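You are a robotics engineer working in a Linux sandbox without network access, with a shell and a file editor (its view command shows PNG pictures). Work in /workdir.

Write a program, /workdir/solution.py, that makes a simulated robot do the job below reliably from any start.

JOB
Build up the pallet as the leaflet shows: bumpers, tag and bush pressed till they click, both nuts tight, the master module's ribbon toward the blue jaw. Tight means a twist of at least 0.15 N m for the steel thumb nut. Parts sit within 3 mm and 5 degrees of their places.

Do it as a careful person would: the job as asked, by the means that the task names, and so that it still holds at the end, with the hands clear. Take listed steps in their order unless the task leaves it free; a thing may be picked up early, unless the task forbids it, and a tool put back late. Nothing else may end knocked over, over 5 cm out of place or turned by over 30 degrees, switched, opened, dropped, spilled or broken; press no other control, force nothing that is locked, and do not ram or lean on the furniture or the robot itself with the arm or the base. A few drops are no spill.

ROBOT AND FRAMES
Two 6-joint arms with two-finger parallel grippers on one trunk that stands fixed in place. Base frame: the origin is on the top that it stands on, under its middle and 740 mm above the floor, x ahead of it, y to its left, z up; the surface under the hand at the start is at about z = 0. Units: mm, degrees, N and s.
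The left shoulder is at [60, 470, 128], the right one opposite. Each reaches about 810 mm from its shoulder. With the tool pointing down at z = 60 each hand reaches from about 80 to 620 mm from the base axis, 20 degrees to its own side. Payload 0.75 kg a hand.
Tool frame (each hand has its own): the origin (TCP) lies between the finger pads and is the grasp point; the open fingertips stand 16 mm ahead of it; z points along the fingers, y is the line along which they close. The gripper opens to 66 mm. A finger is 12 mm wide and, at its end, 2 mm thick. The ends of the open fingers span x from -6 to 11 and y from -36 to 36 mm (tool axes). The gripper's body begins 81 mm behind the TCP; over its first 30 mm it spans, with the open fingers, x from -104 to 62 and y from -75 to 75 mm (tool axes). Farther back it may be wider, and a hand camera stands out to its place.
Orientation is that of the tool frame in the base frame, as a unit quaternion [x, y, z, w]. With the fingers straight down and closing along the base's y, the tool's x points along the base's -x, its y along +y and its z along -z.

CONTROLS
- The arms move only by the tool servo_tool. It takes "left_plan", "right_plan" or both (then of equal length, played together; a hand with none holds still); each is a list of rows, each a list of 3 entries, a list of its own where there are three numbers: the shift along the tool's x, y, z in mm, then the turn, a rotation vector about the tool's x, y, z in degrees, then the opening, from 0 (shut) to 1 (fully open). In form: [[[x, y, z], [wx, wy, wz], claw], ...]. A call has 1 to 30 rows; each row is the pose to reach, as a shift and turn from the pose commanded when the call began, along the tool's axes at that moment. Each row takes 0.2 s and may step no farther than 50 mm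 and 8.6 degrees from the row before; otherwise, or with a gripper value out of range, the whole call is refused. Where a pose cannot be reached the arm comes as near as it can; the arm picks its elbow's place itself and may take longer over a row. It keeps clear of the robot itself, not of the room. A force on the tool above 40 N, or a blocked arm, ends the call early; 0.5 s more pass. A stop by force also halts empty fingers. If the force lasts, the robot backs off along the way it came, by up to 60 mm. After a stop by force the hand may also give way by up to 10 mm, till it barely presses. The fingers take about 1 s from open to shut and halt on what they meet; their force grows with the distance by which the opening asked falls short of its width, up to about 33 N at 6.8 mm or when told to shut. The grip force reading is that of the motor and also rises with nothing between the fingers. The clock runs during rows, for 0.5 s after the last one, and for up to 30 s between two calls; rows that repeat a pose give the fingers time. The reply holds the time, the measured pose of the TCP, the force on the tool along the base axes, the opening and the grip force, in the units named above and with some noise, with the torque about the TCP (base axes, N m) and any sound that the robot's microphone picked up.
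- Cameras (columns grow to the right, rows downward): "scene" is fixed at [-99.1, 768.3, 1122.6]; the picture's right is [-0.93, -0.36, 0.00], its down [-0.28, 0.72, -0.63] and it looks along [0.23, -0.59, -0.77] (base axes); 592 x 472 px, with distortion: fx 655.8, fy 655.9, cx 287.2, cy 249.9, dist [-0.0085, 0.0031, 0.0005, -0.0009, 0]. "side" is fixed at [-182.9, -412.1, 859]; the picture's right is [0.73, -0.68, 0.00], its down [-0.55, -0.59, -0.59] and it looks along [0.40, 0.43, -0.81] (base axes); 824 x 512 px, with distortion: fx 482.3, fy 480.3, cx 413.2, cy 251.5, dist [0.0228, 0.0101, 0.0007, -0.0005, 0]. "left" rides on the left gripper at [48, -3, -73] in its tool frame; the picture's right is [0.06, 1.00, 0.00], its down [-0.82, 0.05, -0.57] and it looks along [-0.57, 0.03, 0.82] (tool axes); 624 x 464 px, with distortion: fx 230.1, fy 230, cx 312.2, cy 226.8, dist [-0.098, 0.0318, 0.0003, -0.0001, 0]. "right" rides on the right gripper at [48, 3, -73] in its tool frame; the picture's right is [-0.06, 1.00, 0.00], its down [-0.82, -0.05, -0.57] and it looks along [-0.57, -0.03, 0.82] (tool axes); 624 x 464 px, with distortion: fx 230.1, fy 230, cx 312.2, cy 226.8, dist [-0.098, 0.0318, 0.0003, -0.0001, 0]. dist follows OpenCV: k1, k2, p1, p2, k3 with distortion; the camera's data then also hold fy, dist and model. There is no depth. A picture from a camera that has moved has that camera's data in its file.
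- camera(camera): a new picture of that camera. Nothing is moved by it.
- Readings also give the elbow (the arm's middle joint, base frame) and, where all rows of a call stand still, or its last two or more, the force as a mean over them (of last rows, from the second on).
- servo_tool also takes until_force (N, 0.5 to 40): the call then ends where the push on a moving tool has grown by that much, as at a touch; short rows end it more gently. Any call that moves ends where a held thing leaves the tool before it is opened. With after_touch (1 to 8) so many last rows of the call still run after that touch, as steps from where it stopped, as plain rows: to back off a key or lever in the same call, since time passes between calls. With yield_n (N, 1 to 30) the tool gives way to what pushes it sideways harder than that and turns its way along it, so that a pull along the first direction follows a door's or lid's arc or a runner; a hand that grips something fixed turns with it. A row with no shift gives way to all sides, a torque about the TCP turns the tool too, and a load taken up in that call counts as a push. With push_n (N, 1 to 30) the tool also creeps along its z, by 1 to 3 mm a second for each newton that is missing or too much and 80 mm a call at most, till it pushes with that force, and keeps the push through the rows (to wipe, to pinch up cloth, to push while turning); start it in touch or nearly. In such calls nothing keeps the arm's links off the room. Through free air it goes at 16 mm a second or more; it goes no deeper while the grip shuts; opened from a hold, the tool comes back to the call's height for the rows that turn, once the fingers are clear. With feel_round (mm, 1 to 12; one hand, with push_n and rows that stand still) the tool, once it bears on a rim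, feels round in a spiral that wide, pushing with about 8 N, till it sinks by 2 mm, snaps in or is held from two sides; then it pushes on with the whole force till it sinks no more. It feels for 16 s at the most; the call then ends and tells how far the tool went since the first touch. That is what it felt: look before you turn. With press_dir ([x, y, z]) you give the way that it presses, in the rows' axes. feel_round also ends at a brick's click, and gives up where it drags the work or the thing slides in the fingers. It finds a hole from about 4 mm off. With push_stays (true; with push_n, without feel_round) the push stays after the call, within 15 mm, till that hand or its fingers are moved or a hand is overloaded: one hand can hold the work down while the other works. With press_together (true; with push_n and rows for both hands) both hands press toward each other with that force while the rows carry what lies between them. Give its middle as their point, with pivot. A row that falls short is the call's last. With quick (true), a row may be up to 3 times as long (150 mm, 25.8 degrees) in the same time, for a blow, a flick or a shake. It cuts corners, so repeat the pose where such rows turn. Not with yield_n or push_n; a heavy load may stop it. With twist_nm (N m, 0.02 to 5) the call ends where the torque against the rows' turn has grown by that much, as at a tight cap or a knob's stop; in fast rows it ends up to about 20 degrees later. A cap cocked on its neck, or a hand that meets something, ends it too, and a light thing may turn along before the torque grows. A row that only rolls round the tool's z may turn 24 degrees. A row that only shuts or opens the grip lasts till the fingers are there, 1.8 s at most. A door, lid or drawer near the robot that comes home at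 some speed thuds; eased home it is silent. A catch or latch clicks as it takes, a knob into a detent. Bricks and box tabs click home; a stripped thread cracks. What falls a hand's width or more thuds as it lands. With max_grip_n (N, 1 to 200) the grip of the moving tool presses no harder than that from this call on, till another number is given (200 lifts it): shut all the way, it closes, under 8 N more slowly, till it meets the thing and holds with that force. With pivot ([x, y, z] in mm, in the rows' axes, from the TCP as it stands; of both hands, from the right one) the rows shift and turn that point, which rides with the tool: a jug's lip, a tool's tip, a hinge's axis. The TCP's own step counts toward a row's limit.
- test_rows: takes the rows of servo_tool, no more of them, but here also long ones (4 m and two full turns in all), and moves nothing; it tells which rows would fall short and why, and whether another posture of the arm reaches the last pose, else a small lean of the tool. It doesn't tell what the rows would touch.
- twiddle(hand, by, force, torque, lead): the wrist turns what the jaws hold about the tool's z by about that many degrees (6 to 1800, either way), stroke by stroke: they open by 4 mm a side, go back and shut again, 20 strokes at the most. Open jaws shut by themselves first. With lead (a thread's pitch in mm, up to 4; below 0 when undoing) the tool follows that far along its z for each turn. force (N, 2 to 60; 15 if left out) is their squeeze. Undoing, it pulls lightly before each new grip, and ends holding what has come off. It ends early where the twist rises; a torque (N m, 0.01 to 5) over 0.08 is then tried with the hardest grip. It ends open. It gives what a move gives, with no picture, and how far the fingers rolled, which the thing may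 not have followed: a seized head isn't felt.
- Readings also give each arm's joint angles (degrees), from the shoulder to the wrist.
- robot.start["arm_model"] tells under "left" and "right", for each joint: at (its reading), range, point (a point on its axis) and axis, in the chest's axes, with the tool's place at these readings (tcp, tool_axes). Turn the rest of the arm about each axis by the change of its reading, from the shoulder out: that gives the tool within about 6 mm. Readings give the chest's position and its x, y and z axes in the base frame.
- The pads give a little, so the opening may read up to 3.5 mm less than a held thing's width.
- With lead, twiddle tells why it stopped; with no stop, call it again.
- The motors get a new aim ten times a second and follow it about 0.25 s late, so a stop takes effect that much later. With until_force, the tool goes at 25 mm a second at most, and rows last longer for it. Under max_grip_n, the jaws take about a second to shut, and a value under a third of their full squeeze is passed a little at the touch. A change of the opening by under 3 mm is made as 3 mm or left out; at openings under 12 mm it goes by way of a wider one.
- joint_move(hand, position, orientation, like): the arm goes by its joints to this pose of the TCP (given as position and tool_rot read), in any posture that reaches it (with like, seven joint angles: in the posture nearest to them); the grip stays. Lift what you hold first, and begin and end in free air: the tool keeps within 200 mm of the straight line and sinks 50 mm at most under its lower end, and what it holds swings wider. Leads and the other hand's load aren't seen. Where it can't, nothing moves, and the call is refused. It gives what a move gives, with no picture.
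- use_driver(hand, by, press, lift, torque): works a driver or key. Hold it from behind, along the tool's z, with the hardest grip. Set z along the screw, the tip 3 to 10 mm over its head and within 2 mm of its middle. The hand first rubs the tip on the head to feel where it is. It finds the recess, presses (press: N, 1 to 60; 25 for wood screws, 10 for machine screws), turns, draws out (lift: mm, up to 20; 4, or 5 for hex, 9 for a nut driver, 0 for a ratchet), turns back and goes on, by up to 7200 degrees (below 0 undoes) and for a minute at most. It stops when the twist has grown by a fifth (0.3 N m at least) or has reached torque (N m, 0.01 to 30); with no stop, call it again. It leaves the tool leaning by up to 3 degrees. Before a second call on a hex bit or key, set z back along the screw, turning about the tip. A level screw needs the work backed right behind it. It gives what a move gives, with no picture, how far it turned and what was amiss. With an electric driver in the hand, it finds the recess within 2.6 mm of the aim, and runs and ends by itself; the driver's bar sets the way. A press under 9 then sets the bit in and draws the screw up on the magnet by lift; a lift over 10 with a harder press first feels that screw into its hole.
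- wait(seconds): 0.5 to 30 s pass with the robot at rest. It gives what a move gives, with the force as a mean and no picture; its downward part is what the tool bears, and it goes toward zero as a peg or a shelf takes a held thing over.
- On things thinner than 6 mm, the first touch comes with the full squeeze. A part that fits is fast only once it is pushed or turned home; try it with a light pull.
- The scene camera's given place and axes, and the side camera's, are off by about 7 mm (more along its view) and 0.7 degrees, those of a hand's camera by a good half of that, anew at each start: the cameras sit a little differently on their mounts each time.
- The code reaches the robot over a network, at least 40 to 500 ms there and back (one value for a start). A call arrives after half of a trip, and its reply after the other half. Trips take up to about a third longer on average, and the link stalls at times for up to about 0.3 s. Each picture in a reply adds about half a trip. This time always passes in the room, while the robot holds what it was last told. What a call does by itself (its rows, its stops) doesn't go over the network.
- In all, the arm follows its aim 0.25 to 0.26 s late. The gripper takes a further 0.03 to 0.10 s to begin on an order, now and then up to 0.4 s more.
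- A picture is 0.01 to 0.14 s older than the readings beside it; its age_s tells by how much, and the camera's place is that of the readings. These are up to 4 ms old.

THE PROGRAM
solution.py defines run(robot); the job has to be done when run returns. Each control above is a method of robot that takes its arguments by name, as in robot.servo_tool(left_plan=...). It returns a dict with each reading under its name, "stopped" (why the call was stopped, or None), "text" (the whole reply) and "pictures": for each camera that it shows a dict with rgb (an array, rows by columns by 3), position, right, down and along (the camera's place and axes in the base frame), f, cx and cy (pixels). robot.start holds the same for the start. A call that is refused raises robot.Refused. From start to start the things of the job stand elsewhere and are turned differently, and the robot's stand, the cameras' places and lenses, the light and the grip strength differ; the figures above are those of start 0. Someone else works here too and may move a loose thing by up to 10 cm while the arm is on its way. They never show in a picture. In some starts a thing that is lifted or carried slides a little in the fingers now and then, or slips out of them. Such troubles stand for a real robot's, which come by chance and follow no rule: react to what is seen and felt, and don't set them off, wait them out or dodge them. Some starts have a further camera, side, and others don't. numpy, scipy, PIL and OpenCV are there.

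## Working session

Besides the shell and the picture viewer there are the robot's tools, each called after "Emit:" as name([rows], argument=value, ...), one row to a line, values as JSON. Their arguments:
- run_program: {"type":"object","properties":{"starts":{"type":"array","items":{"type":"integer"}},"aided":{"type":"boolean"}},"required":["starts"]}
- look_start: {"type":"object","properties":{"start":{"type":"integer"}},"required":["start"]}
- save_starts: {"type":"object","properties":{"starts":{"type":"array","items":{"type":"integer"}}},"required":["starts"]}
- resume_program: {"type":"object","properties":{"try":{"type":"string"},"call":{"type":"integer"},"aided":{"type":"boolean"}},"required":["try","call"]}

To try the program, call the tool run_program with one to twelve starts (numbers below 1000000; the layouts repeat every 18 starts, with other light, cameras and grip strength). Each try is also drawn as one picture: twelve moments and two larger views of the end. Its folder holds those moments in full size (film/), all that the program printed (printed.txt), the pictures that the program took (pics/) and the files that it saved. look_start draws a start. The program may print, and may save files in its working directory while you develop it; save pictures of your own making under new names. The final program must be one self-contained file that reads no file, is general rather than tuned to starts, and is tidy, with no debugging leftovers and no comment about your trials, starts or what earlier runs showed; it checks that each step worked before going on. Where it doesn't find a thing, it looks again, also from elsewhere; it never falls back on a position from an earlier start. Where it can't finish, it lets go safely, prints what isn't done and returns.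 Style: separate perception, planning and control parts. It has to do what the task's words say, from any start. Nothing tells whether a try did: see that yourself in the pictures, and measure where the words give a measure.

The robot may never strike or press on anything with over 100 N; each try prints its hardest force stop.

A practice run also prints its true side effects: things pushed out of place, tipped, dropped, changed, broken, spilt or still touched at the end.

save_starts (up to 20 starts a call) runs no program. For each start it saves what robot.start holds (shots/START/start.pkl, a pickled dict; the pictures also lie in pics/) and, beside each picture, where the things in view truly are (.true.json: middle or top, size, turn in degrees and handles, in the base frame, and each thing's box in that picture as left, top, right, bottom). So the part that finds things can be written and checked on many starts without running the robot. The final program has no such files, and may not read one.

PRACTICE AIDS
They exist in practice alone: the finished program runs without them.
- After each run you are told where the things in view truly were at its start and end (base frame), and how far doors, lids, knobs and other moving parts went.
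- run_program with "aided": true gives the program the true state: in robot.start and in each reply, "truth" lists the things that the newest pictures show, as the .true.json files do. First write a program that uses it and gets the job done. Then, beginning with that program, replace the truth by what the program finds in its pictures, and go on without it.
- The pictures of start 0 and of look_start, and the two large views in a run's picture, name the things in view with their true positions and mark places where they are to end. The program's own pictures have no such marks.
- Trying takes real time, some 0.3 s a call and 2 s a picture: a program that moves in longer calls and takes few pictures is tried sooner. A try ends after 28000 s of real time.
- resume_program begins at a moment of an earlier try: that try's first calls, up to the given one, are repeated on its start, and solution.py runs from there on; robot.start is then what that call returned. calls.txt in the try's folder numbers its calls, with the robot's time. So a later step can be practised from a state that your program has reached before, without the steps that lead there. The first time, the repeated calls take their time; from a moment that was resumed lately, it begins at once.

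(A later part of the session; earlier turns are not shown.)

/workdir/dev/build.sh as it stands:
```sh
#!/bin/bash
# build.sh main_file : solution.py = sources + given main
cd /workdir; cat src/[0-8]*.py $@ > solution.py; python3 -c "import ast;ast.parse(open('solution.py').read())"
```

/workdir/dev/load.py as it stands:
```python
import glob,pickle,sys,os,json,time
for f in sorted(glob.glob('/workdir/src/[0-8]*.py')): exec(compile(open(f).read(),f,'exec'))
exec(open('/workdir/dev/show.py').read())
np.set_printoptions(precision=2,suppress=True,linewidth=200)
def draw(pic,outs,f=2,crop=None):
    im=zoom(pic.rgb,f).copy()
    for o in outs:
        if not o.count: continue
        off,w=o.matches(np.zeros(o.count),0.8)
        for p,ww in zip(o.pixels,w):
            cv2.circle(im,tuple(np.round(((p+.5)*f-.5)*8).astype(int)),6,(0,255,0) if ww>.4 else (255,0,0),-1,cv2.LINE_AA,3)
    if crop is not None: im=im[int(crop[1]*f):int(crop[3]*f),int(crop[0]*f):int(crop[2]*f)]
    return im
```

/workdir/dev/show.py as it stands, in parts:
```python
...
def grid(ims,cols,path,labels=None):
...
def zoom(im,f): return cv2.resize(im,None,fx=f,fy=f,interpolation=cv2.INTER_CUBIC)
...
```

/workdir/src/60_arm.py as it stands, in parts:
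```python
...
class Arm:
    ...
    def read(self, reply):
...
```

Emit:
run_program(starts=[0,1], aided=true)

```text
start 0: the program crashed; ended at 0 s after 0 calls; force stops 0; side effects: none; picture: runs/013_start0/film.png
truly, at the start (base frame, mm): switch target middle [201.0, -188.0, 10.0], turned 17.0 degrees; spacer pillar middle [269.0, 376.0, 14.0], turned -70.0 degrees; spacer pillar middle [249.0, -346.0, 14.0], turned -73.0 degrees; nest plate middle [352.0, 331.0, 13.0], turned -70.0 degrees; nest insert middle [269.0, -183.0, 11.0], turned -73.0 degrees; jaw block middle [290.0, -249.0, 15.0], turned -73.0 degrees; master module middle [310.0, -313.0, 18.0], turned 107.0 degrees; lens sleeve middle [313.0, 254.0, 16.0], turned -70.0 degrees; corner bumper middle [208.0, 354.0, 11.0], turned -70.0 degrees; corner bumper middle [187.0, -365.0, 11.0], turned -73.0 degrees; corner bumper middle [228.0, 299.0, 11.0], turned -70.0 degrees; corner bumper middle [170.0, -309.0, 11.0], turned -73.0 degrees; steel thumb nut middle [289.0, 320.0, 12.0], turned -70.0 degrees; steel thumb nut middle [232.0, -288.0, 12.0], turned -73.0 degrees; data tag middle [249.0, 241.0, 11.0], turned -70.0 degrees; sleeve bush middle [152.0, -250.0, 11.0], turned -73.0 degrees
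truly, at the end (base frame, mm): switch target middle [201.0, -188.0, 10.0], turned 17.0 degrees; spacer pillar middle [269.0, 376.0, 14.0], turned -70.0 degrees; spacer pillar middle [249.0, -346.0, 14.0], turned -73.0 degrees; nest plate middle [352.0, 331.0, 13.0], turned -70.0 degrees; nest insert middle [269.0, -183.0, 11.0], turned -73.0 degrees; jaw block middle [290.0, -249.0, 15.0], turned -73.0 degrees; master module middle [310.0, -313.0, 18.0], turned 107.0 degrees; lens sleeve middle [313.0, 254.0, 16.0], turned -70.0 degrees; corner bumper middle [208.0, 354.0, 11.0], turned -70.0 degrees; corner bumper middle [187.0, -365.0, 11.0], turned -73.0 degrees; corner bumper middle [228.0, 299.0, 11.0], turned -70.0 degrees; corner bumper middle [170.0, -309.0, 11.0], turned -73.0 degrees; steel thumb nut middle [289.0, 320.0, 12.0], turned -70.0 degrees; steel thumb nut middle [232.0, -288.0, 12.0], turned -73.0 degrees; data tag middle [249.0, 241.0, 11.0], turned -70.0 degrees; sleeve bush middle [152.0, -250.0, 11.0], turned -73.0 degrees
Traceback (most recent call last):
KeyError: 'run'

start 1: the program crashed; ended at 0 s after 0 calls; force stops 0; side effects: none; picture: runs/013_start1/film.png
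truly, at the start (base frame, mm): switch target middle [217.0, -113.0, 10.0], turned 13.0 degrees; spacer pillar middle [289.0, 414.0, 14.0], turned -92.0 degrees; spacer pillar middle [253.0, -274.0, 14.0], turned -77.0 degrees; nest plate middle [350.0, 342.0, 13.0], turned -92.0 degrees; nest insert middle [286.0, -113.0, 11.0], turned -77.0 degrees; jaw block middle [301.0, -182.0, 15.0], turned -77.0 degrees; master module middle [316.0, -247.0, 18.0], turned 103.0 degrees; lens sleeve middle [285.0, 284.0, 16.0], turned -92.0 degrees; corner bumper middle [224.0, 416.0, 11.0], turned -92.0 degrees; corner bumper middle [190.0, -288.0, 11.0], turned -77.0 degrees; corner bumper middle [222.0, 358.0, 11.0], turned -92.0 degrees; corner bumper middle [177.0, -232.0, 11.0], turned -77.0 degrees; steel thumb nut middle [287.0, 354.0, 12.0], turned -92.0 degrees; steel thumb nut middle [240.0, -216.0, 12.0], turned -77.0 degrees; data tag middle [220.0, 296.0, 11.0], turned -92.0 degrees; sleeve bush middle [164.0, -171.0, 11.0], turned -77.0 degrees
truly, at the end (base frame, mm): switch target middle [217.0, -113.0, 10.0], turned 13.0 degrees; spacer pillar middle [289.0, 414.0, 14.0], turned -92.0 degrees; spacer pillar middle [253.0, -274.0, 14.0], turned -77.0 degrees; nest plate middle [350.0, 342.0, 13.0], turned -92.0 degrees; nest insert middle [286.0, -113.0, 11.0], turned -77.0 degrees; jaw block middle [301.0, -182.0, 15.0], turned -77.0 degrees; master module middle [316.0, -247.0, 18.0], turned 103.0 degrees; lens sleeve middle [285.0, 284.0, 16.0], turned -92.0 degrees; corner bumper middle [224.0, 416.0, 11.0], turned -92.0 degrees; corner bumper middle [190.0, -288.0, 11.0], turned -77.0 degrees; corner bumper middle [222.0, 358.0, 11.0], turned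 -92.0 degrees; corner bumper middle [177.0, -232.0, 11.0], turned -77.0 degrees; steel thumb nut middle [287.0, 354.0, 12.0], turned -92.0 degrees; steel thumb nut middle [240.0, -216.0, 12.0], turned -77.0 degrees; data tag middle [220.0, 296.0, 11.0], turned -92.0 degrees; sleeve bush middle [164.0, -171.0, 11.0], turned -77.0 degrees
Traceback (most recent call last):
KeyError: 'run'
```

```bash
cd /workdir; head -4 dev/exp12.py >> dev/common.py; tail -5 dev/common.py; dev/build.sh dev/common.py dev/exp13.py; python3 -c "
import runpy; print('run' in runpy.run_path('solution.py'))"
```

```text
    A.learn_play(q-d)
def run(robot):
    robot=Logged(robot)
    try: main(robot)
    finally: robot.save()
True
```

Emit:
run_program(starts=[0,1], aided=true)

```text
start 0: the program ran to its end; ended at 466 s after 199 calls; force stops 0; side effects: none; picture: runs/014_start0/film.png
truly, at the start (base frame, mm): switch target middle [201.0, -188.0, 10.0], turned 17.0 degrees; spacer pillar middle [269.0, 376.0, 14.0], turned -70.0 degrees; spacer pillar middle [249.0, -346.0, 14.0], turned -73.0 degrees; nest plate middle [352.0, 331.0, 13.0], turned -70.0 degrees; nest insert middle [269.0, -183.0, 11.0], turned -73.0 degrees; jaw block middle [290.0, -249.0, 15.0], turned -73.0 degrees; master module middle [310.0, -313.0, 18.0], turned 107.0 degrees; lens sleeve middle [313.0, 254.0, 16.0], turned -70.0 degrees; corner bumper middle [208.0, 354.0, 11.0], turned -70.0 degrees; corner bumper middle [187.0, -365.0, 11.0], turned -73.0 degrees; corner bumper middle [228.0, 299.0, 11.0], turned -70.0 degrees; corner bumper middle [170.0, -309.0, 11.0], turned -73.0 degrees; steel thumb nut middle [289.0, 320.0, 12.0], turned -70.0 degrees; steel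 thumb nut middle [232.0, -288.0, 12.0], turned -73.0 degrees; data tag middle [249.0, 241.0, 11.0], turned -70.0 degrees; sleeve bush middle [152.0, -250.0, 11.0], turned -73.0 degrees
truly, at the end (base frame, mm): switch target middle [201.0, -188.0, 10.0], turned 17.0 degrees; spacer pillar middle [303.0, 184.0, 13.0], turned -85.0 degrees; spacer pillar middle [249.0, -346.0, 14.0], turned -73.0 degrees; nest plate middle [352.0, 331.0, 13.0], turned -70.0 degrees; nest insert middle [269.0, -183.0, 11.0], turned -73.0 degrees; jaw block middle [290.0, -249.0, 15.0], turned -73.0 degrees; master module middle [310.0, -313.0, 18.0], turned 107.0 degrees; lens sleeve middle [313.0, 254.0, 16.0], turned -70.0 degrees; corner bumper middle [204.0, 73.0, 21.0], turned 89.0 degrees; corner bumper middle [187.0, -365.0, 11.0], turned -73.0 degrees; corner bumper middle [228.0, 299.0, 11.0], turned -70.0 degrees; corner bumper middle [170.0, -309.0, 11.0], turned -73.0 degrees; steel thumb nut middle [289.0, 320.0, 12.0], turned -70.0 degrees; steel thumb nut middle [232.0, -288.0, 12.0], turned -73.0 degrees; data tag middle [211.0, 33.0, 21.0], turned 110.0 degrees; sleeve bush middle [152.0, -250.0, 11.0], turned -73.0 degrees
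.63 0.49 0.  ] 6.5
   feel ('15.5s', {'stopped': 'stopped in row 3 (left hand): it sank and bears again, or is held from two sides; the commanded pose is now the measured one', 'the left tool went since the first touch': [-4.1, 8.9, -36.8], 'stopped in row 3 (left hand)': 'it sank and bears again, or is held from two sides; the commanded pose is now the measured one'}) [ -8.05  -3.57 -36.19   0.  ] 5.2
    look 0.34 0.71 tilt 18.7 H [ 2.76 -0.56 18.51] pal [269.59   2.43 -92.16] rel [ -9.23  -3.37 -34.36   0.  ]
 try [ 0. -0.] look 0.35 0.86 tilt 18.9 H [ 2.71 -0.29 18.34] pal [269.84   2.92 -92.2 ] rel [-0.33  0.74  4.07  0.  ] 3.1
   creep ('1.4s', {}) [-0.44  1.3   1.72  0.  ] 13.7
   feel ('13.0s', {'stopped': 'stopped in row 3 (left hand): it sank and bears again, or is held from two sides; the commanded pose is now the measured one', 'the left tool went since the first touch': [1.8, 17.5, -37.2], 'stopped in row 3 (left hand)': 'it sank and bears again, or is held from two sides; the commanded pose is now the measured one'}) [-17.75   2.59 -35.25   0.  ] 4.3
    look 0.35 0.74 tilt 47.5 H [ 2.43 -1.19 18.72] pal [269.3    3.42 -92.04] rel [-18.16   3.79 -35.5    0.  ]
 try [1.96 0.42] look 0.00 0.79 tilt 47.5 H [ 2.43 -1.19 18.72] pal [269.2    3.95 -92.18] rel [-1.14  0.54 11.04  0.  ] 0.5
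   feel ('17.6s', {'stopped': 'stopped in row 3 (left hand): it sank and bears again, or is held from two sides; the commanded pose is now the measured one', 'the left tool went since the first touch': [16.5, 20.9, -35.1], 'stopped in row 3 (left hand)': 'it sank and bears again, or is held from two sides; the commanded pose is now the measured one'}) [-24.95  16.26 -33.09   0.  ] 1.7
    look 0.00 0.83 tilt 47.5 H [ 2.43 -1.19 18.72] pal [269.06   6.17 -91.7 ] rel [-22.3   17.44 -33.     0.  ]
 try [-0.35 -2.98] look 0.00 0.79 tilt 47.5 H [ 2.43 -1.19 18.72] pal [268.39   6.78 -91.8 ] rel [-1.16 -4.89 -5.06  0.  ] 1.0
    look 0.00 0.80 tilt 47.5 H [ 2.43 -1.19 18.72] pal [268.34   6.92 -91.83] rel [-1.06 -4.87 -5.01  0.  ]
look 0.00 0.79 tilt 47.5 H [ 2.43 -1.19 18.72] pal [268.54   7.   -91.72] rel [-0.83 -1.97  8.66  0.  ]
   last feel ('13.4s', {'the left tool went since the first touch': [-1.3, 36.0, -24.8]}) [-40.84  -0.06 -21.05   0.  ] 3.0
    look 0.00 0.76 tilt 47.5 H [ 2.43 -1.19 18.72] pal [268.82   6.71 -91.64] rel [-41.09  -0.25 -21.07   0.  ]
  see spacer pillar sup 0.07 n 77 [ 1.61 -2.21 -2.91  0.53  0.33  0.  ] [0.77 0.28 0.92 0.97 0.97 1.  ]
[]

start 1: the program ran to its end; ended at 440 s after 199 calls; force stops 0; side effects: none; picture: runs/014_start1/film.png
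truly, at the start (base frame, mm): switch target middle [217.0, -113.0, 10.0], turned 13.0 degrees; spacer pillar middle [289.0, 414.0, 14.0], turned -92.0 degrees; spacer pillar middle [253.0, -274.0, 14.0], turned -77.0 degrees; nest plate middle [350.0, 342.0, 13.0], turned -92.0 degrees; nest insert middle [286.0, -113.0, 11.0], turned -77.0 degrees; jaw block middle [301.0, -182.0, 15.0], turned -77.0 degrees; master module middle [316.0, -247.0, 18.0], turned 103.0 degrees; lens sleeve middle [285.0, 284.0, 16.0], turned -92.0 degrees; corner bumper middle [224.0, 416.0, 11.0], turned -92.0 degrees; corner bumper middle [190.0, -288.0, 11.0], turned -77.0 degrees; corner bumper middle [222.0, 358.0, 11.0], turned -92.0 degrees; corner bumper middle [177.0, -232.0, 11.0], turned -77.0 degrees; steel thumb nut middle [287.0, 354.0, 12.0], turned -92.0 degrees; steel thumb nut middle [240.0, -216.0, 12.0], turned -77.0 degrees; data tag middle [220.0, 296.0, 11.0], turned -92.0 degrees; sleeve bush middle [164.0, -171.0, 11.0], turned -77.0 degrees
truly, at the end (base frame, mm): switch target middle [214.0, 80.0, 20.0], turned 89.0 degrees; spacer pillar middle [289.0, 414.0, 14.0], turned -92.0 degrees; spacer pillar middle [272.0, 47.0, 24.0], turned 177.0 degrees; nest plate middle [350.0, 342.0, 13.0], turned -92.0 degrees; nest insert middle [286.0, -113.0, 11.0], turned -77.0 degrees; jaw block middle [301.0, -182.0, 15.0], turned -77.0 degrees; master module middle [316.0, -247.0, 18.0], turned 103.0 degrees; lens sleeve middle [285.0, 284.0, 16.0], turned -92.0 degrees; corner bumper middle [224.0, 416.0, 11.0], turned -92.0 degrees; corner bumper middle [190.0, -288.0, 11.0], turned -77.0 degrees; corner bumper middle [222.0, 358.0, 11.0], turned -92.0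 degrees; corner bumper middle [177.0, -232.0, 11.0], turned -77.0 degrees; steel thumb nut middle [287.0, 354.0, 12.0], turned -92.0 degrees; steel thumb nut middle [240.0, -216.0, 12.0], turned -77.0 degrees; data tag middle [220.0, 296.0, 11.0], turned -92.0 degrees; sleeve bush middle [301.0, 47.0, 21.0], turned -107.0 degrees
8
   feel ('8.8s', {'stopped': 'stopped in row 3 (right hand): it sank and bears again, or is held from two sides; the commanded pose is now the measured one', 'the right tool went since the first touch': [0.4, 1.3, -27.3], 'stopped in row 3 (right hand)': 'it sank and bears again, or is held from two sides; the commanded pose is now the measured one'}) [ -2.48   1.18 -35.14   0.  ] 0.6
    look 0.73 0.56 tilt 2.8 H [ 0.16 -0.01 18.85] pal [268.27 105.22 -89.56] rel [ -0.3    0.06 -34.96   0.  ]
 try [1.96 0.42] look 0.78 0.69 tilt 2.8 H [ 0.13  0.01 19.  ] pal [268.28 105.01 -89.65] rel [ 3.42 -0.42  0.92  0.  ] 8.0
   feel ('8.6s', {'stopped': 'stopped in row 3 (right hand): it sank and bears again, or is held from two sides; the commanded pose is now the measured one', 'the right tool went since the first touch': [0.5, 3.1, -36.2], 'stopped in row 3 (right hand)': 'it sank and bears again, or is held from two sides; the commanded pose is now the measured one'}) [  0.25  -0.15 -35.01   0.  ] 0.3
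    look 0.75 0.58 tilt 3.2 H [ 0.08  0.04 18.75] pal [267.98 104.91 -89.6 ] rel [  0.15   0.1  -34.79   0.  ]
 try [-0.35 -2.98] look 0.77 0.68 tilt 3.2 H [ 0.05  0.03 18.95] pal [268.07 105.06 -89.67] rel [ 0.33 -4.32  1.02  0.  ] 6.4
   feel ('14.3s', {'stopped': 'stopped in row 3 (right hand): it sank and bears again, or is held from two sides; the commanded pose is now the measured one', 'the right tool went since the first touch': [-18.5, 4.4, -25.3], 'stopped in row 3 (right hand)': 'it sank and bears again, or is held from two sides; the commanded pose is now the measured one'}) [ -3.51 -23.16 -24.22   0.  ] 0.9
    look 0.85 0.60 tilt 3.2 H [-0.14  0.13 19.37] pal [267.88 105.   -89.6 ] rel [ -3.52 -22.99 -24.64   0.  ]
look 0.79 0.72 tilt 3.3 H [-0.1   0.06 19.22] pal [268.15 105.17 -89.62] rel [ 1.33 -0.15 12.77  0.  ]
   last feel ('12.6s', {'stopped': 'stopped in row 3 (right hand): it sank and bears again, or is held from two sides; the commanded pose is now the measured one', 'the right tool went since the first touch': [0.9, -1.1, -10.7], 'stopped in row 3 (right hand)': 'it sank and bears again, or is held from two sides; the commanded pose is now the measured one'}) [-1.42  0.03 -9.75  0.  ] -0.7
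    look 0.80 0.66 tilt 13.5 H [-1.93  0.   18.44] pal [267.79 105.24 -89.62] rel [ 0.51  0.53 -9.14  0.  ]
  see spacer pillar sup 0.76 n 62 [ 0.03  0.09  1.05 -0.02  0.05 -0.  ] [0.22 0.08 0.92 0.29 0.44 1.  ]
[([272.0, 47.0, 24.0], [14.0, 34.0], 0)]
```

```bash
cd /workdir; cat > dev/brief.py <<'E'
import sys,re
out=[]
for l in open(sys.argv[1]):
    l=re.sub(r' +',' ',l.rstrip()).replace('[ ','[').replace(' ]',']')
    l=re.sub(r"'stopped': 'stopped in row \d+ \(\w+ hand\): (.{0,38})[^']*'",r'\1',l)
    l=re.sub(r", 'stopped in row[^']*': '[^']*'",'',l); l=re.sub(r"'the \w+ tool went since the first touch'",'went',l)
    l=re.sub(r' 0\.\]',']',l)
    if l.startswith(' see'): l=l[:l.rfind('[')]
    if l.startswith((' [',' press',' down')): out[-1]+=' |'+l.replace('press','p')
    else: out.append(l)
print('\n'.join(out))
E
python3 dev/brief.py runs/014_start0/printed.txt | cut -c1-600 | head -75
```

```text
found pallet 0.9307341467058623 322
left [1.32 0.51 -0.39 -5.97 -1.89 -0.4 -0.1 0.09 -2.41 -2.79 2.43 -0. 0.08 0.01] [287.29 5.79 -89.62]
found pallet 0.9509489674064303 374
right [-1.57 -0.05 -0.11 2.27 2.25 4.03 -0.22 0.02 -1.17 -3.49 0.22 -0.19 0.22 0.3] [274.58 -0.78 -90.88]
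===== corner bumper (-66, -66, 14)
 see corner bumper sup 0.59 n 111 [4.96 3.71 1.25 0.4 -0.37] 
 see corner bumper sup 0.59 n 157 [0.07 -0.48 -0.21 -0.16 -0.6] 
closed 22.9 33.0 [0.36 -1.47 2.14 0.01 0.1 0.08]
look 0.67 0.94 tilt 1.4 H [2.66 -0.12 17.89] pal [274.93 -0.63 -91.02] rel [0.59 0.37 49.88]
 creep [0.59 0.37 49.88] ('1.1s', {}) [0.35 0.14 48.3] 3.0
 creep [0.35 0.14 48.3] ('0.8s', {}) [0.29 -0.09 47.15] 2.3
 creep [0.29 -0.09 47.15] ('1.0s', {}) [0.17 -0.15 43.7] 3.2
 creep [0.17 -0.15 43.7] ('0.9s', {}) [0.3 -0.2 41.58] 2.3
 try [-0. -0.] look 0.75 0.90 tilt 0.4 H [2.76 -0.01 17.88] pal [274.33 -0.85 -91.11] rel [-1.23 0.16 1.67] -4.0
 creep ('1.5s', {}) [-0.87 0.46 0.05] -2.5
 feel ('18.8s', {went: [-0.5, 0.5, -0.3]}) [0.22 -0.17 -7.66] 9.2
 look 0.78 0.90 tilt 1.6 H [2.44 -0.04 17.67] pal [273.52 -0.16 -91.25] rel [0.7 0.36 -7.36]
 try [-0.] look 0.75 0.90 tilt 1.4 H [2.45 0.03 17.77] pal [273.84 -0.2 -91.12] rel [1.33 -0.5 3.14] 2.9
 creep ('1.5s', {}) [1.32 -0.81 -0.77] 8.6
 feel ('3.9s', {it sank and bears again, or is held fr, went: [0.6, 0.7, -6.3]}) [0.52 -0.1 -7.58] 2.6
 look 0.74 0.89 tilt 1.9 H [2.42 -0.02 17.6] pal [273.62 -0.06 -91.16] rel [0.57 0.09 -7.36]
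 try [0.] look 0.75 0.91 tilt 1.4 H [2.46 0.02 17.74] pal [273.66 0.18 -91.18] rel [0.31 -0.16 3.64] 2.8
 creep ('1.6s', {}) [0.17 -0.32 -1.11] 2.9
 feel ('17.8s', {went: [-0.2, 0.9, -0.1]}) [-0.41 -0.42 -7.33] 12.2
 look 0.77 0.89 tilt 1.9 H [2.42 -0.03 17.53] pal [272.68 1. -91.45] rel [0.66 0.33 -7.14]
 try [1.99 0.21] look 0.77 0.91 tilt 1.4 H [2.48 0.03 17.77] pal [272.26 0.25 -90.9] rel [0.55 -0.4 1.58] 3.3
 feel ('18.0s', {went: [-0.3, 0.6, 0.1]}) [-0.23 -0.63 -7.54] 18.5
 look 0.76 0.89 tilt 1.9 H [2.4 -0.04 17.62] pal [271.08 1.05 -91.06] rel [0.63 0.38 -7.38]
 try [0.8 -1.83] look 0.75 0.89 tilt 1.5 H [2.47 0.02 17.7] pal [271.37 0.13 -90.62] rel [0.48 -2.6 3.71] -3.6
 feel ('12.6s', {it sank and bears again, or is held fr, went: [3.1, 1.8, -8.2]}) [1.09 0.69 -7.65] 5.5
 look 0.76 0.87 tilt 3.3 H [2.19 -0.03 17.32] pal [271.26 -0.15 -90.63] rel [0.58 0.63 -7.28]
 try [2.58 -1.52] look 0.75 0.89 tilt 2.9 H [2.23 -0.03 17.46] pal [271.39 0.06 -90.61] rel [1.66 -0.43 3.66] 2.9
 feel ('3.2s', {it sank and bears again, or is held fr, went: [0.3, 0.2, -5.3]}) [0.98 -0.06 -7.33] 4.1
 look 0.76 0.89 tilt 3.3 H [2.19 -0.03 17.27] pal [271.03 -0.15 -90.59] rel [0.7 0.3 -7.14]
 try [-2.33 -1.89] look 0.74 0.88 tilt 3.0 H [2.22 -0.02 17.45] pal [271.22 -0.17 -90.66] rel [-2.06 -1.93 3.52] 2.4
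 feel ('7.2s', {it sank and bears again, or is held fr, went: [1.8, -2.3, -8.1]}) [0.4 -0.3 -7.4] 4.7
 look 0.74 0.88 tilt 0.5 H [2.78 -0.02 17.09] pal [271.11 -0.22 -90.65] rel [0.72 0.31 -7.01]
look 0.71 0.89 tilt 0.4 H [2.77 0. 17.46] pal [271.38 0.19 -90.73] rel [0.74 -0.17 11.85]
 last feel ('2.4s', {it sank and bears again, or is held fr, went: [0.0, 0.4, -1.0], 'heard': 'snap'}) [0.42 0.23 -8.41] -1.2
 look 0.74 0.90 tilt 0.9 H [2.68 -0.04 17.23] pal [271.23 0.11 -90.71] rel [0.18 0.32 -8.19]
 see corner bumper sup 0.77 n 136 [0.31 0.55 1.54 0.6 0.1 -0.] 
[([205.0, 66.0, 21.0], [14.0, 28.0], 0)]
===== data tag (-26, -58, 14)
 see data tag sup 0.91 n 122 [3.62 3.05 -0.83 0.09 -0.02] 
 see data tag sup 0.86 n 179 [-0.09 -0.51 0.32 0.34 0.18] 
closed 22.6 32.6 [-0.24 -0.86 -0.28 -0.03 -0. 0.28]
look 0.84 0.90 tilt 0.2 H [3.87 0.11 21.78] pal [272.02 -0.06 -90.69] rel [-0.13 -0.52 48.33]
 try [-0. -0.] look 0.82 0.83 tilt 0.4 H [3.94 0.14 21.65] pal [271.54 -0.32 -90.69] rel [-0.53 -0.42 4.72] 2.9
 creep ('1.5s', {}) [-0.33 -0.58 -0.87] 2.6
 feel ('17.4s', {went: [-0.3, 1.4, 0.0]}) [-1.25 -0.93 -2.77] 14.3
 look 0.75 0.81 tilt 1.2 H [3.71 0.1 21.55] pal [270.4 0.52 -91.19] rel [0.22 -0.1 -2.7]
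 try [-0. -0.] look 0.77 0.84 tilt 1.0 H [3.72 -0.03 21.62] pal [270.25 0.6 -91.18] rel [1.04 0.79 0.55] 2.0
 creep ('1.6s', {}) [-0.02 0.43 -1.49] 12.6
 feel ('16.8s', {went: [-0.3, 1.4, -1.5]}) [-1.56 -0.26 -2.91] 18.2
 look 0.80 0.82 tilt 0.3 H [4.39 0.03 20.81] pal [269.49 1.86 -91.47] rel [0.29 0.94 -2.07]
 try [1.85 -0.76] look 0.81 0.82 tilt 0.4 H [4.03 0.01 21.29] pal [270.99 0.6 -91.22] rel [1.98 -1.44 3.42] -4.3
 feel ('18.3s', {went: [2.7, 4.3, -3.4]}) [0.64 0.82 -2.94] 12.9
 look 0.77 0.80 tilt 4.3 H [3.63 0.05 20.5] pal [271.03 0.62 -91.23] rel [0.55 0.41 -2.18]
 try [1.24 -2.73] look 0.82 0.83 tilt 4.6 H [3.35 -0.05 20.93] pal [270.67 1.04 -91.62] rel [1.7 -3.12 1.96] 2.6
 feel ('9.4s', {went: [9.4, 5.7, 0.1]}) [-4.01 6.33 0.48] 12.2
 look 0.82 0.89 tilt 5.2 H [3.25 0.09 20.73] pal [270.49 1.52 -91.61] rel [-3.48 6.32 0.68]
look 0.82 0.84 tilt 4.7 H [3.25 0.08 20.97] pal [270.87 1.43 -91.62] rel [-0.36 -0.73 5.13]
 last feel ('10.8s', {it sank and bears again, or is held fr, went: [-0.5, 2.6, -1.2], 'heard': 'snap'}) [-1.41 -0.79 -3.73] 1.8
 look 0.82 0.81 tilt 6.3 H [2.92 0.13 20.69] pal [269.67 2.4 -92.21] rel [0.02 -0.19 -3.48]
 see data tag sup 0.82 n 144 [-0.01 -0.16 0.31 -0.67 0.16 -0.] 
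[([212.0, 31.0, 21.0], [14.0, 27.0], 0)]
top [-0.31 -0.34 3.1] 0.0 | p [-0.83 0.32 1.18] 2.6 0.0 | p [-1.35 0.7 -0.13] 13.0 0.0 | p [-1.33 0.7 -0.23] 17.9 0.0 | p [-1.14 0.8 -0.19] 22.8 0.0 | p [-1.04 0.77 -0.25] 24.2 0.0 | p [-0.97 0.76 -0.33] 30.0 0.0 | p [-0.82 0.82 -0.4] 34.1 0.0
 see data tag sup 0.78 n 142 [0.06 0.36 0.91 0.73 -0.18] 
[([213.0, 31.0, 21.0], [14.0, 27.0], 0)]
===== spacer pillar (-58, 0, 14)
 see spacer pillar sup 0.32 n 71 [1.11 1.36 -1.17 -0.29 -0.24] 
 see spacer pillar sup 0.22 n 96 [-0.05 -0.58 -0.39 -0.33 -0.23 -0.] 
closed 15.8 33.3 [1.44 0.01 -0.01 0.09 -0.16 -0.03]
look 0.20 0.84 tilt 8.8 H [4.11 -0.79 20.32] pal [270.75 2.56 -91.97] rel [2.44 -2.64 43.39]
 try [0.] look 0.19 0.86 tilt 8.8 H [4. -0.88 20.21] pal [270.32 2.39 -92.13] rel [0.76 1.09 5.3] 2.6
```

```bash
cd /workdir; python3 dev/brief.py runs/014_start1/printed.txt | cut -c1-600 | head -62
```

```text
found pallet 0.8987529510287574 294
left [0.92 0.11 -0.13 -4.45 0.09 -1.17 -0.04 0.03 1.84 0.09 -3.26 -0.93 0.02 -0.05] [278.69 104.59 -89.22]
found pallet 0.9348900280012529 265
right [0.57 0.23 0.05 -1.73 0.89 2.28 -0.02 -0.07 0.6 1.88 -1.07 -0.34 -0.11 0.01] [271.85 99.42 -90.14]
===== switch target (26, -58, 14)
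 see switch target sup 0.93 n 75 [-2.83 -0.32 -1.2 -0.04 -0.23 -0.59] 
 see switch target sup 0.86 n 104 [-0.23 0.1 0.78 -0.05 -0.14 0.02] 
closed 12.9 30.3 [0.34 -0.46 0.73 0.06 0.06 -0.31]
look 0.75 0.92 tilt 0.9 H [3.39 0.31 18.06] pal [271.8 99.15 -90.14] rel [-0.29 1.19 60.64 0.98]
 creep [-0.29 1.19 60.64 0.98] ('1.0s', {}) [-0.07 0.98 57.65 0.99] -2.6
 creep [-0.07 0.98 57.65 0.99] ('0.8s', {}) [-0.35 1.08 56.03 1.12] -1.2
 creep [-0.35 1.08 56.03 1.12] ('1.0s', {}) [-0.22 0.78 48.77 1.17] -3.0
 creep [-0.22 0.78 48.77 1.17] ('0.8s', {}) [-0.67 0.89 44.16 1.18] -3.0
 try [-0. -0.] look 0.82 0.91 tilt 0.6 H [3.47 0.28 17.95] pal [271.06 99.09 -89.99] rel [0.18 0.52 6.67 -0.29] 1.8
 creep ('1.4s', {}) [-0.55 0.83 0.75 -0.34] 1.9
 feel ('18.2s', {went: [-2.3, 0.7, 0.0]}) [-1.14 -2.17 -8.9 -1.57] 15.2
 look 0.80 0.82 tilt 0.9 H [3.44 0.13 17.98] pal [269.32 99.82 -89.84] rel [-0.58 -0.32 -8.9 -1.54]
 try [-0.] look 0.87 0.86 tilt 0.7 H [3.43 0.15 17.96] pal [268.77 100.48 -90.48] rel [0.57 -8.11 -0.12 1.19] 15.1
 creep ('1.6s', {}) [0.43 -8.1 -0.03 1.19] 7.0
 feel ('10.5s', {it sank and bears again, or is held fr, went: [-5.9, -3.0, -8.6]}) [3.44 -13.97 -8.54 0.82] 3.3
 look 0.78 0.83 tilt 0.8 H [3.41 0.09 18.] pal [268.68 100.62 -90.42] rel [3.55 -13.78 -8.63 0.89]
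 try [0.] look 0.85 0.90 tilt 0.8 H [3.44 0.13 17.93] pal [268.97 100.34 -90.46] rel [0.39 -0.3 6.28 -0.2] -3.3
 creep ('1.4s', {}) [-0.64 -0.19 1.82 -0.18] -3.1
 feel ('18.4s', {went: [-0.9, -1.9, -0.1]}) [0.64 -0.74 -9.01 -0.86] 3.9
 look 0.77 0.85 tilt 1.3 H [3.72 0.12 17.92] pal [268.26 100.32 -89.92] rel [0.32 -0.29 -9.02 -1.57]
 try [1.99 0.21] look 0.83 0.87 tilt 1.3 H [3.73 0.15 17.81] pal [268.67 100.28 -89.94] rel [2.68 -0.99 1.15 -0.01] -3.9
 feel ('19.0s', {went: [-1.3, -0.3, 0.2]}) [-0.79 -0.73 -8.69 -1.3] 0.1
 look 0.77 0.82 tilt 2.6 H [3.9 0.15 17.7] pal [268.28 101.34 -89.88] rel [0.38 -0.38 -8.61 -1.28]
 try [0.8 -1.83] look 0.83 0.85 tilt 2.5 H [3.88 0.17 17.68] pal [267.92 101.05 -90.03] rel [1.49 -5.11 0.03 0.33] 8.8
 feel ('9.9s', {went: [6.4, -6.8, -0.3]}) [8.11 0.92 -0.21 0.25] 5.7
 look 0.83 0.67 tilt 2.2 H [3.8 0.24 17.71] pal [267.75 103.73 -90.69] rel [11.39 1.45 -0.22 0.92]
 try [2.58 -1.52] look 0.78 0.90 tilt 2.1 H [3.82 0.15 17.67] pal [268.22 103.65 -90.73] rel [2.7 -1.77 5.17 0.13] -4.2
 feel ('10.1s', {it sank and bears again, or is held fr, went: [-0.4, -0.7, -1.4]}) [-0.34 -0. -8.66 0.25] 1.1
 look 0.72 0.81 tilt 4.0 H [4.07 0.49 17.39] pal [268.19 103.94 -90.87] rel [0.39 -0.22 -8.41 0.38]
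 try [-2.33 -1.89] look 0.72 0.88 tilt 3.7 H [3.94 0.45 17.58] pal [268.15 104.25 -90.79] rel [-2.69 -2.25 5.92 -0.15] -3.2
 feel ('19.6s', {it sank and bears again, or is held fr, went: [17.6, -6.6, -8.9]}) [-2.5 17.53 -9.33 0.09] 4.0
 look 0.78 0.84 tilt 5.4 H [3.91 0.13 17.57] pal [267.89 103.35 -90.47] rel [-3.67 17.86 -9.24 -0.38]
look 0.71 0.90 tilt 5.3 H [4.01 -0.02 17.38] pal [268.15 103.3 -90.49] rel [1.05 -1.98 12.46 0.06]
 last feel ('17.6s', {went: [-1.0, -0.8, -0.3]}) [0.44 -0.72 -9.18 -0.7] 13.3
 look 0.77 0.84 tilt 4.7 H [3.9 0.16 17.39] pal [267.33 102.7 -90.09] rel [-0.69 -0.31 -9.18 -1.01]
 see switch target sup 0.81 n 110 [-0.21 0.23 -0.25 2.22 0.44 -1.42] 
[([213.0, 78.0, 20.0], [14.0, 26.0], 0)]
===== sleeve bush (0, 58, 14)
 see sleeve bush sup 0.70 n 103 [-4.23 0.84 -1.01 -0.5 0.2 -0.] 
 see sleeve bush sup 0.61 n 141 [0.06 0.59 0.26 0.49 0.55] 
closed 20.7 30.2 [-0.61 0.23 1.14 0.37 0.24 0.04]
look 0.66 0.87 tilt 1.7 H [3.56 -0.11 20.55] pal [267.59 103.16 -90.39] rel [53.78 -21.06 48.81]
 try [-0. -0.] look 0.67 0.89 tilt 1.9 H [3.55 -0.04 20.38] pal [267.57 103.39 -90.13] rel [41.69 -17.83 0.12] 1.7
 creep ('1.4s', {}) [41.16 -18.05 -4.59] 11.8
 look 0.65 0.87 tilt 3.6 H [3.45 0.03 19.97] pal [267.56 103.82 -90.12] rel [41.47 -17.85 -4.16]
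 try [-0. -0.] look 0.65 0.88 tilt 3.6 H [3.48 0.03 19.91] pal [267.71 103.86 -90.16] rel [43.19 -22.83 0.24] 1.5
 creep ('1.4s', {}) [43.41 -23.02 -4.27] 11.9
 look 0.67 0.88 tilt 5.7 H [3.27 0.13 19.66] pal [267.84 103.81 -90.12] rel [43.26 -22.92 -4.04]
 try [1.85 -0.76] look 0.67 0.87 tilt 5.7 H [3.32 0.12 19.57] pal [267.7 103.68 -90.1] rel [48.42 -24.57 -2.98] 1.5
 look 0.66 0.88 tilt 5.6 H [3.33 0.11 19.55] pal [267.68 103.68 -90.08] rel [48.45 -24.54 -2.98]
 try [1.24 -2.73] look 0.67 0.88 tilt 6.2 H [3.29 0.13 19.46] pal [267.64 103.82 -90.1] rel [46.45 -27.69 -0.2] 1.8
 feel ('14.8s', {went: [6.2, -8.3, -0.3]}) [54.95 -21.92 -4.34] 4.4
 look 0.65 0.79 tilt 7.1 H [3.14 0.31 19.09] pal [267.6 103.57 -90.08] rel [54.54 -21.58 -4.]
look 0.67 0.87 tilt 6.8 H [3.34 0.09 18.75] pal [267.99 103.61 -90.04] rel [56.31 -25.98 15.86]
 last feel ('17.0s', {went: [-1.2, -2.1, -0.6]}) [57.51 -28.87 -4.11] 6.2
 look 0.67 0.85 tilt 8.2 H [3.3 0.06 18.44] pal [268.1 103.92 -90.01] rel [57.88 -28.79 -3.83]
 see sleeve bush sup 0.00 n 0 
```

```bash
cd /workdir; python3 - <<'E'
exec(open('/workdir/dev/load.py').read())
ims=[cv2.resize(pickle.load(open(f'shots/{s}/start.pkl','rb'))['pictures']['scene']['rgb'][:,:,:3],(296,236),interpolation=cv2.INTER_AREA) for s in range(18)]
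grid(ims,6,'/tmp/a.png',range(18))
L=pickle.load(open('runs/014_start0/log.pkl','rb'))
P=[e['reply']['pictures']['left']['rgb'] for e in L if e['call']=='camera' and e['tag'] in('pick2','place2')]
grid([zoom(p[20:260,150:470,:3],1.3) for p in P[:3]],3,'/tmp/b.png')
E
```

```text
(no output)
```

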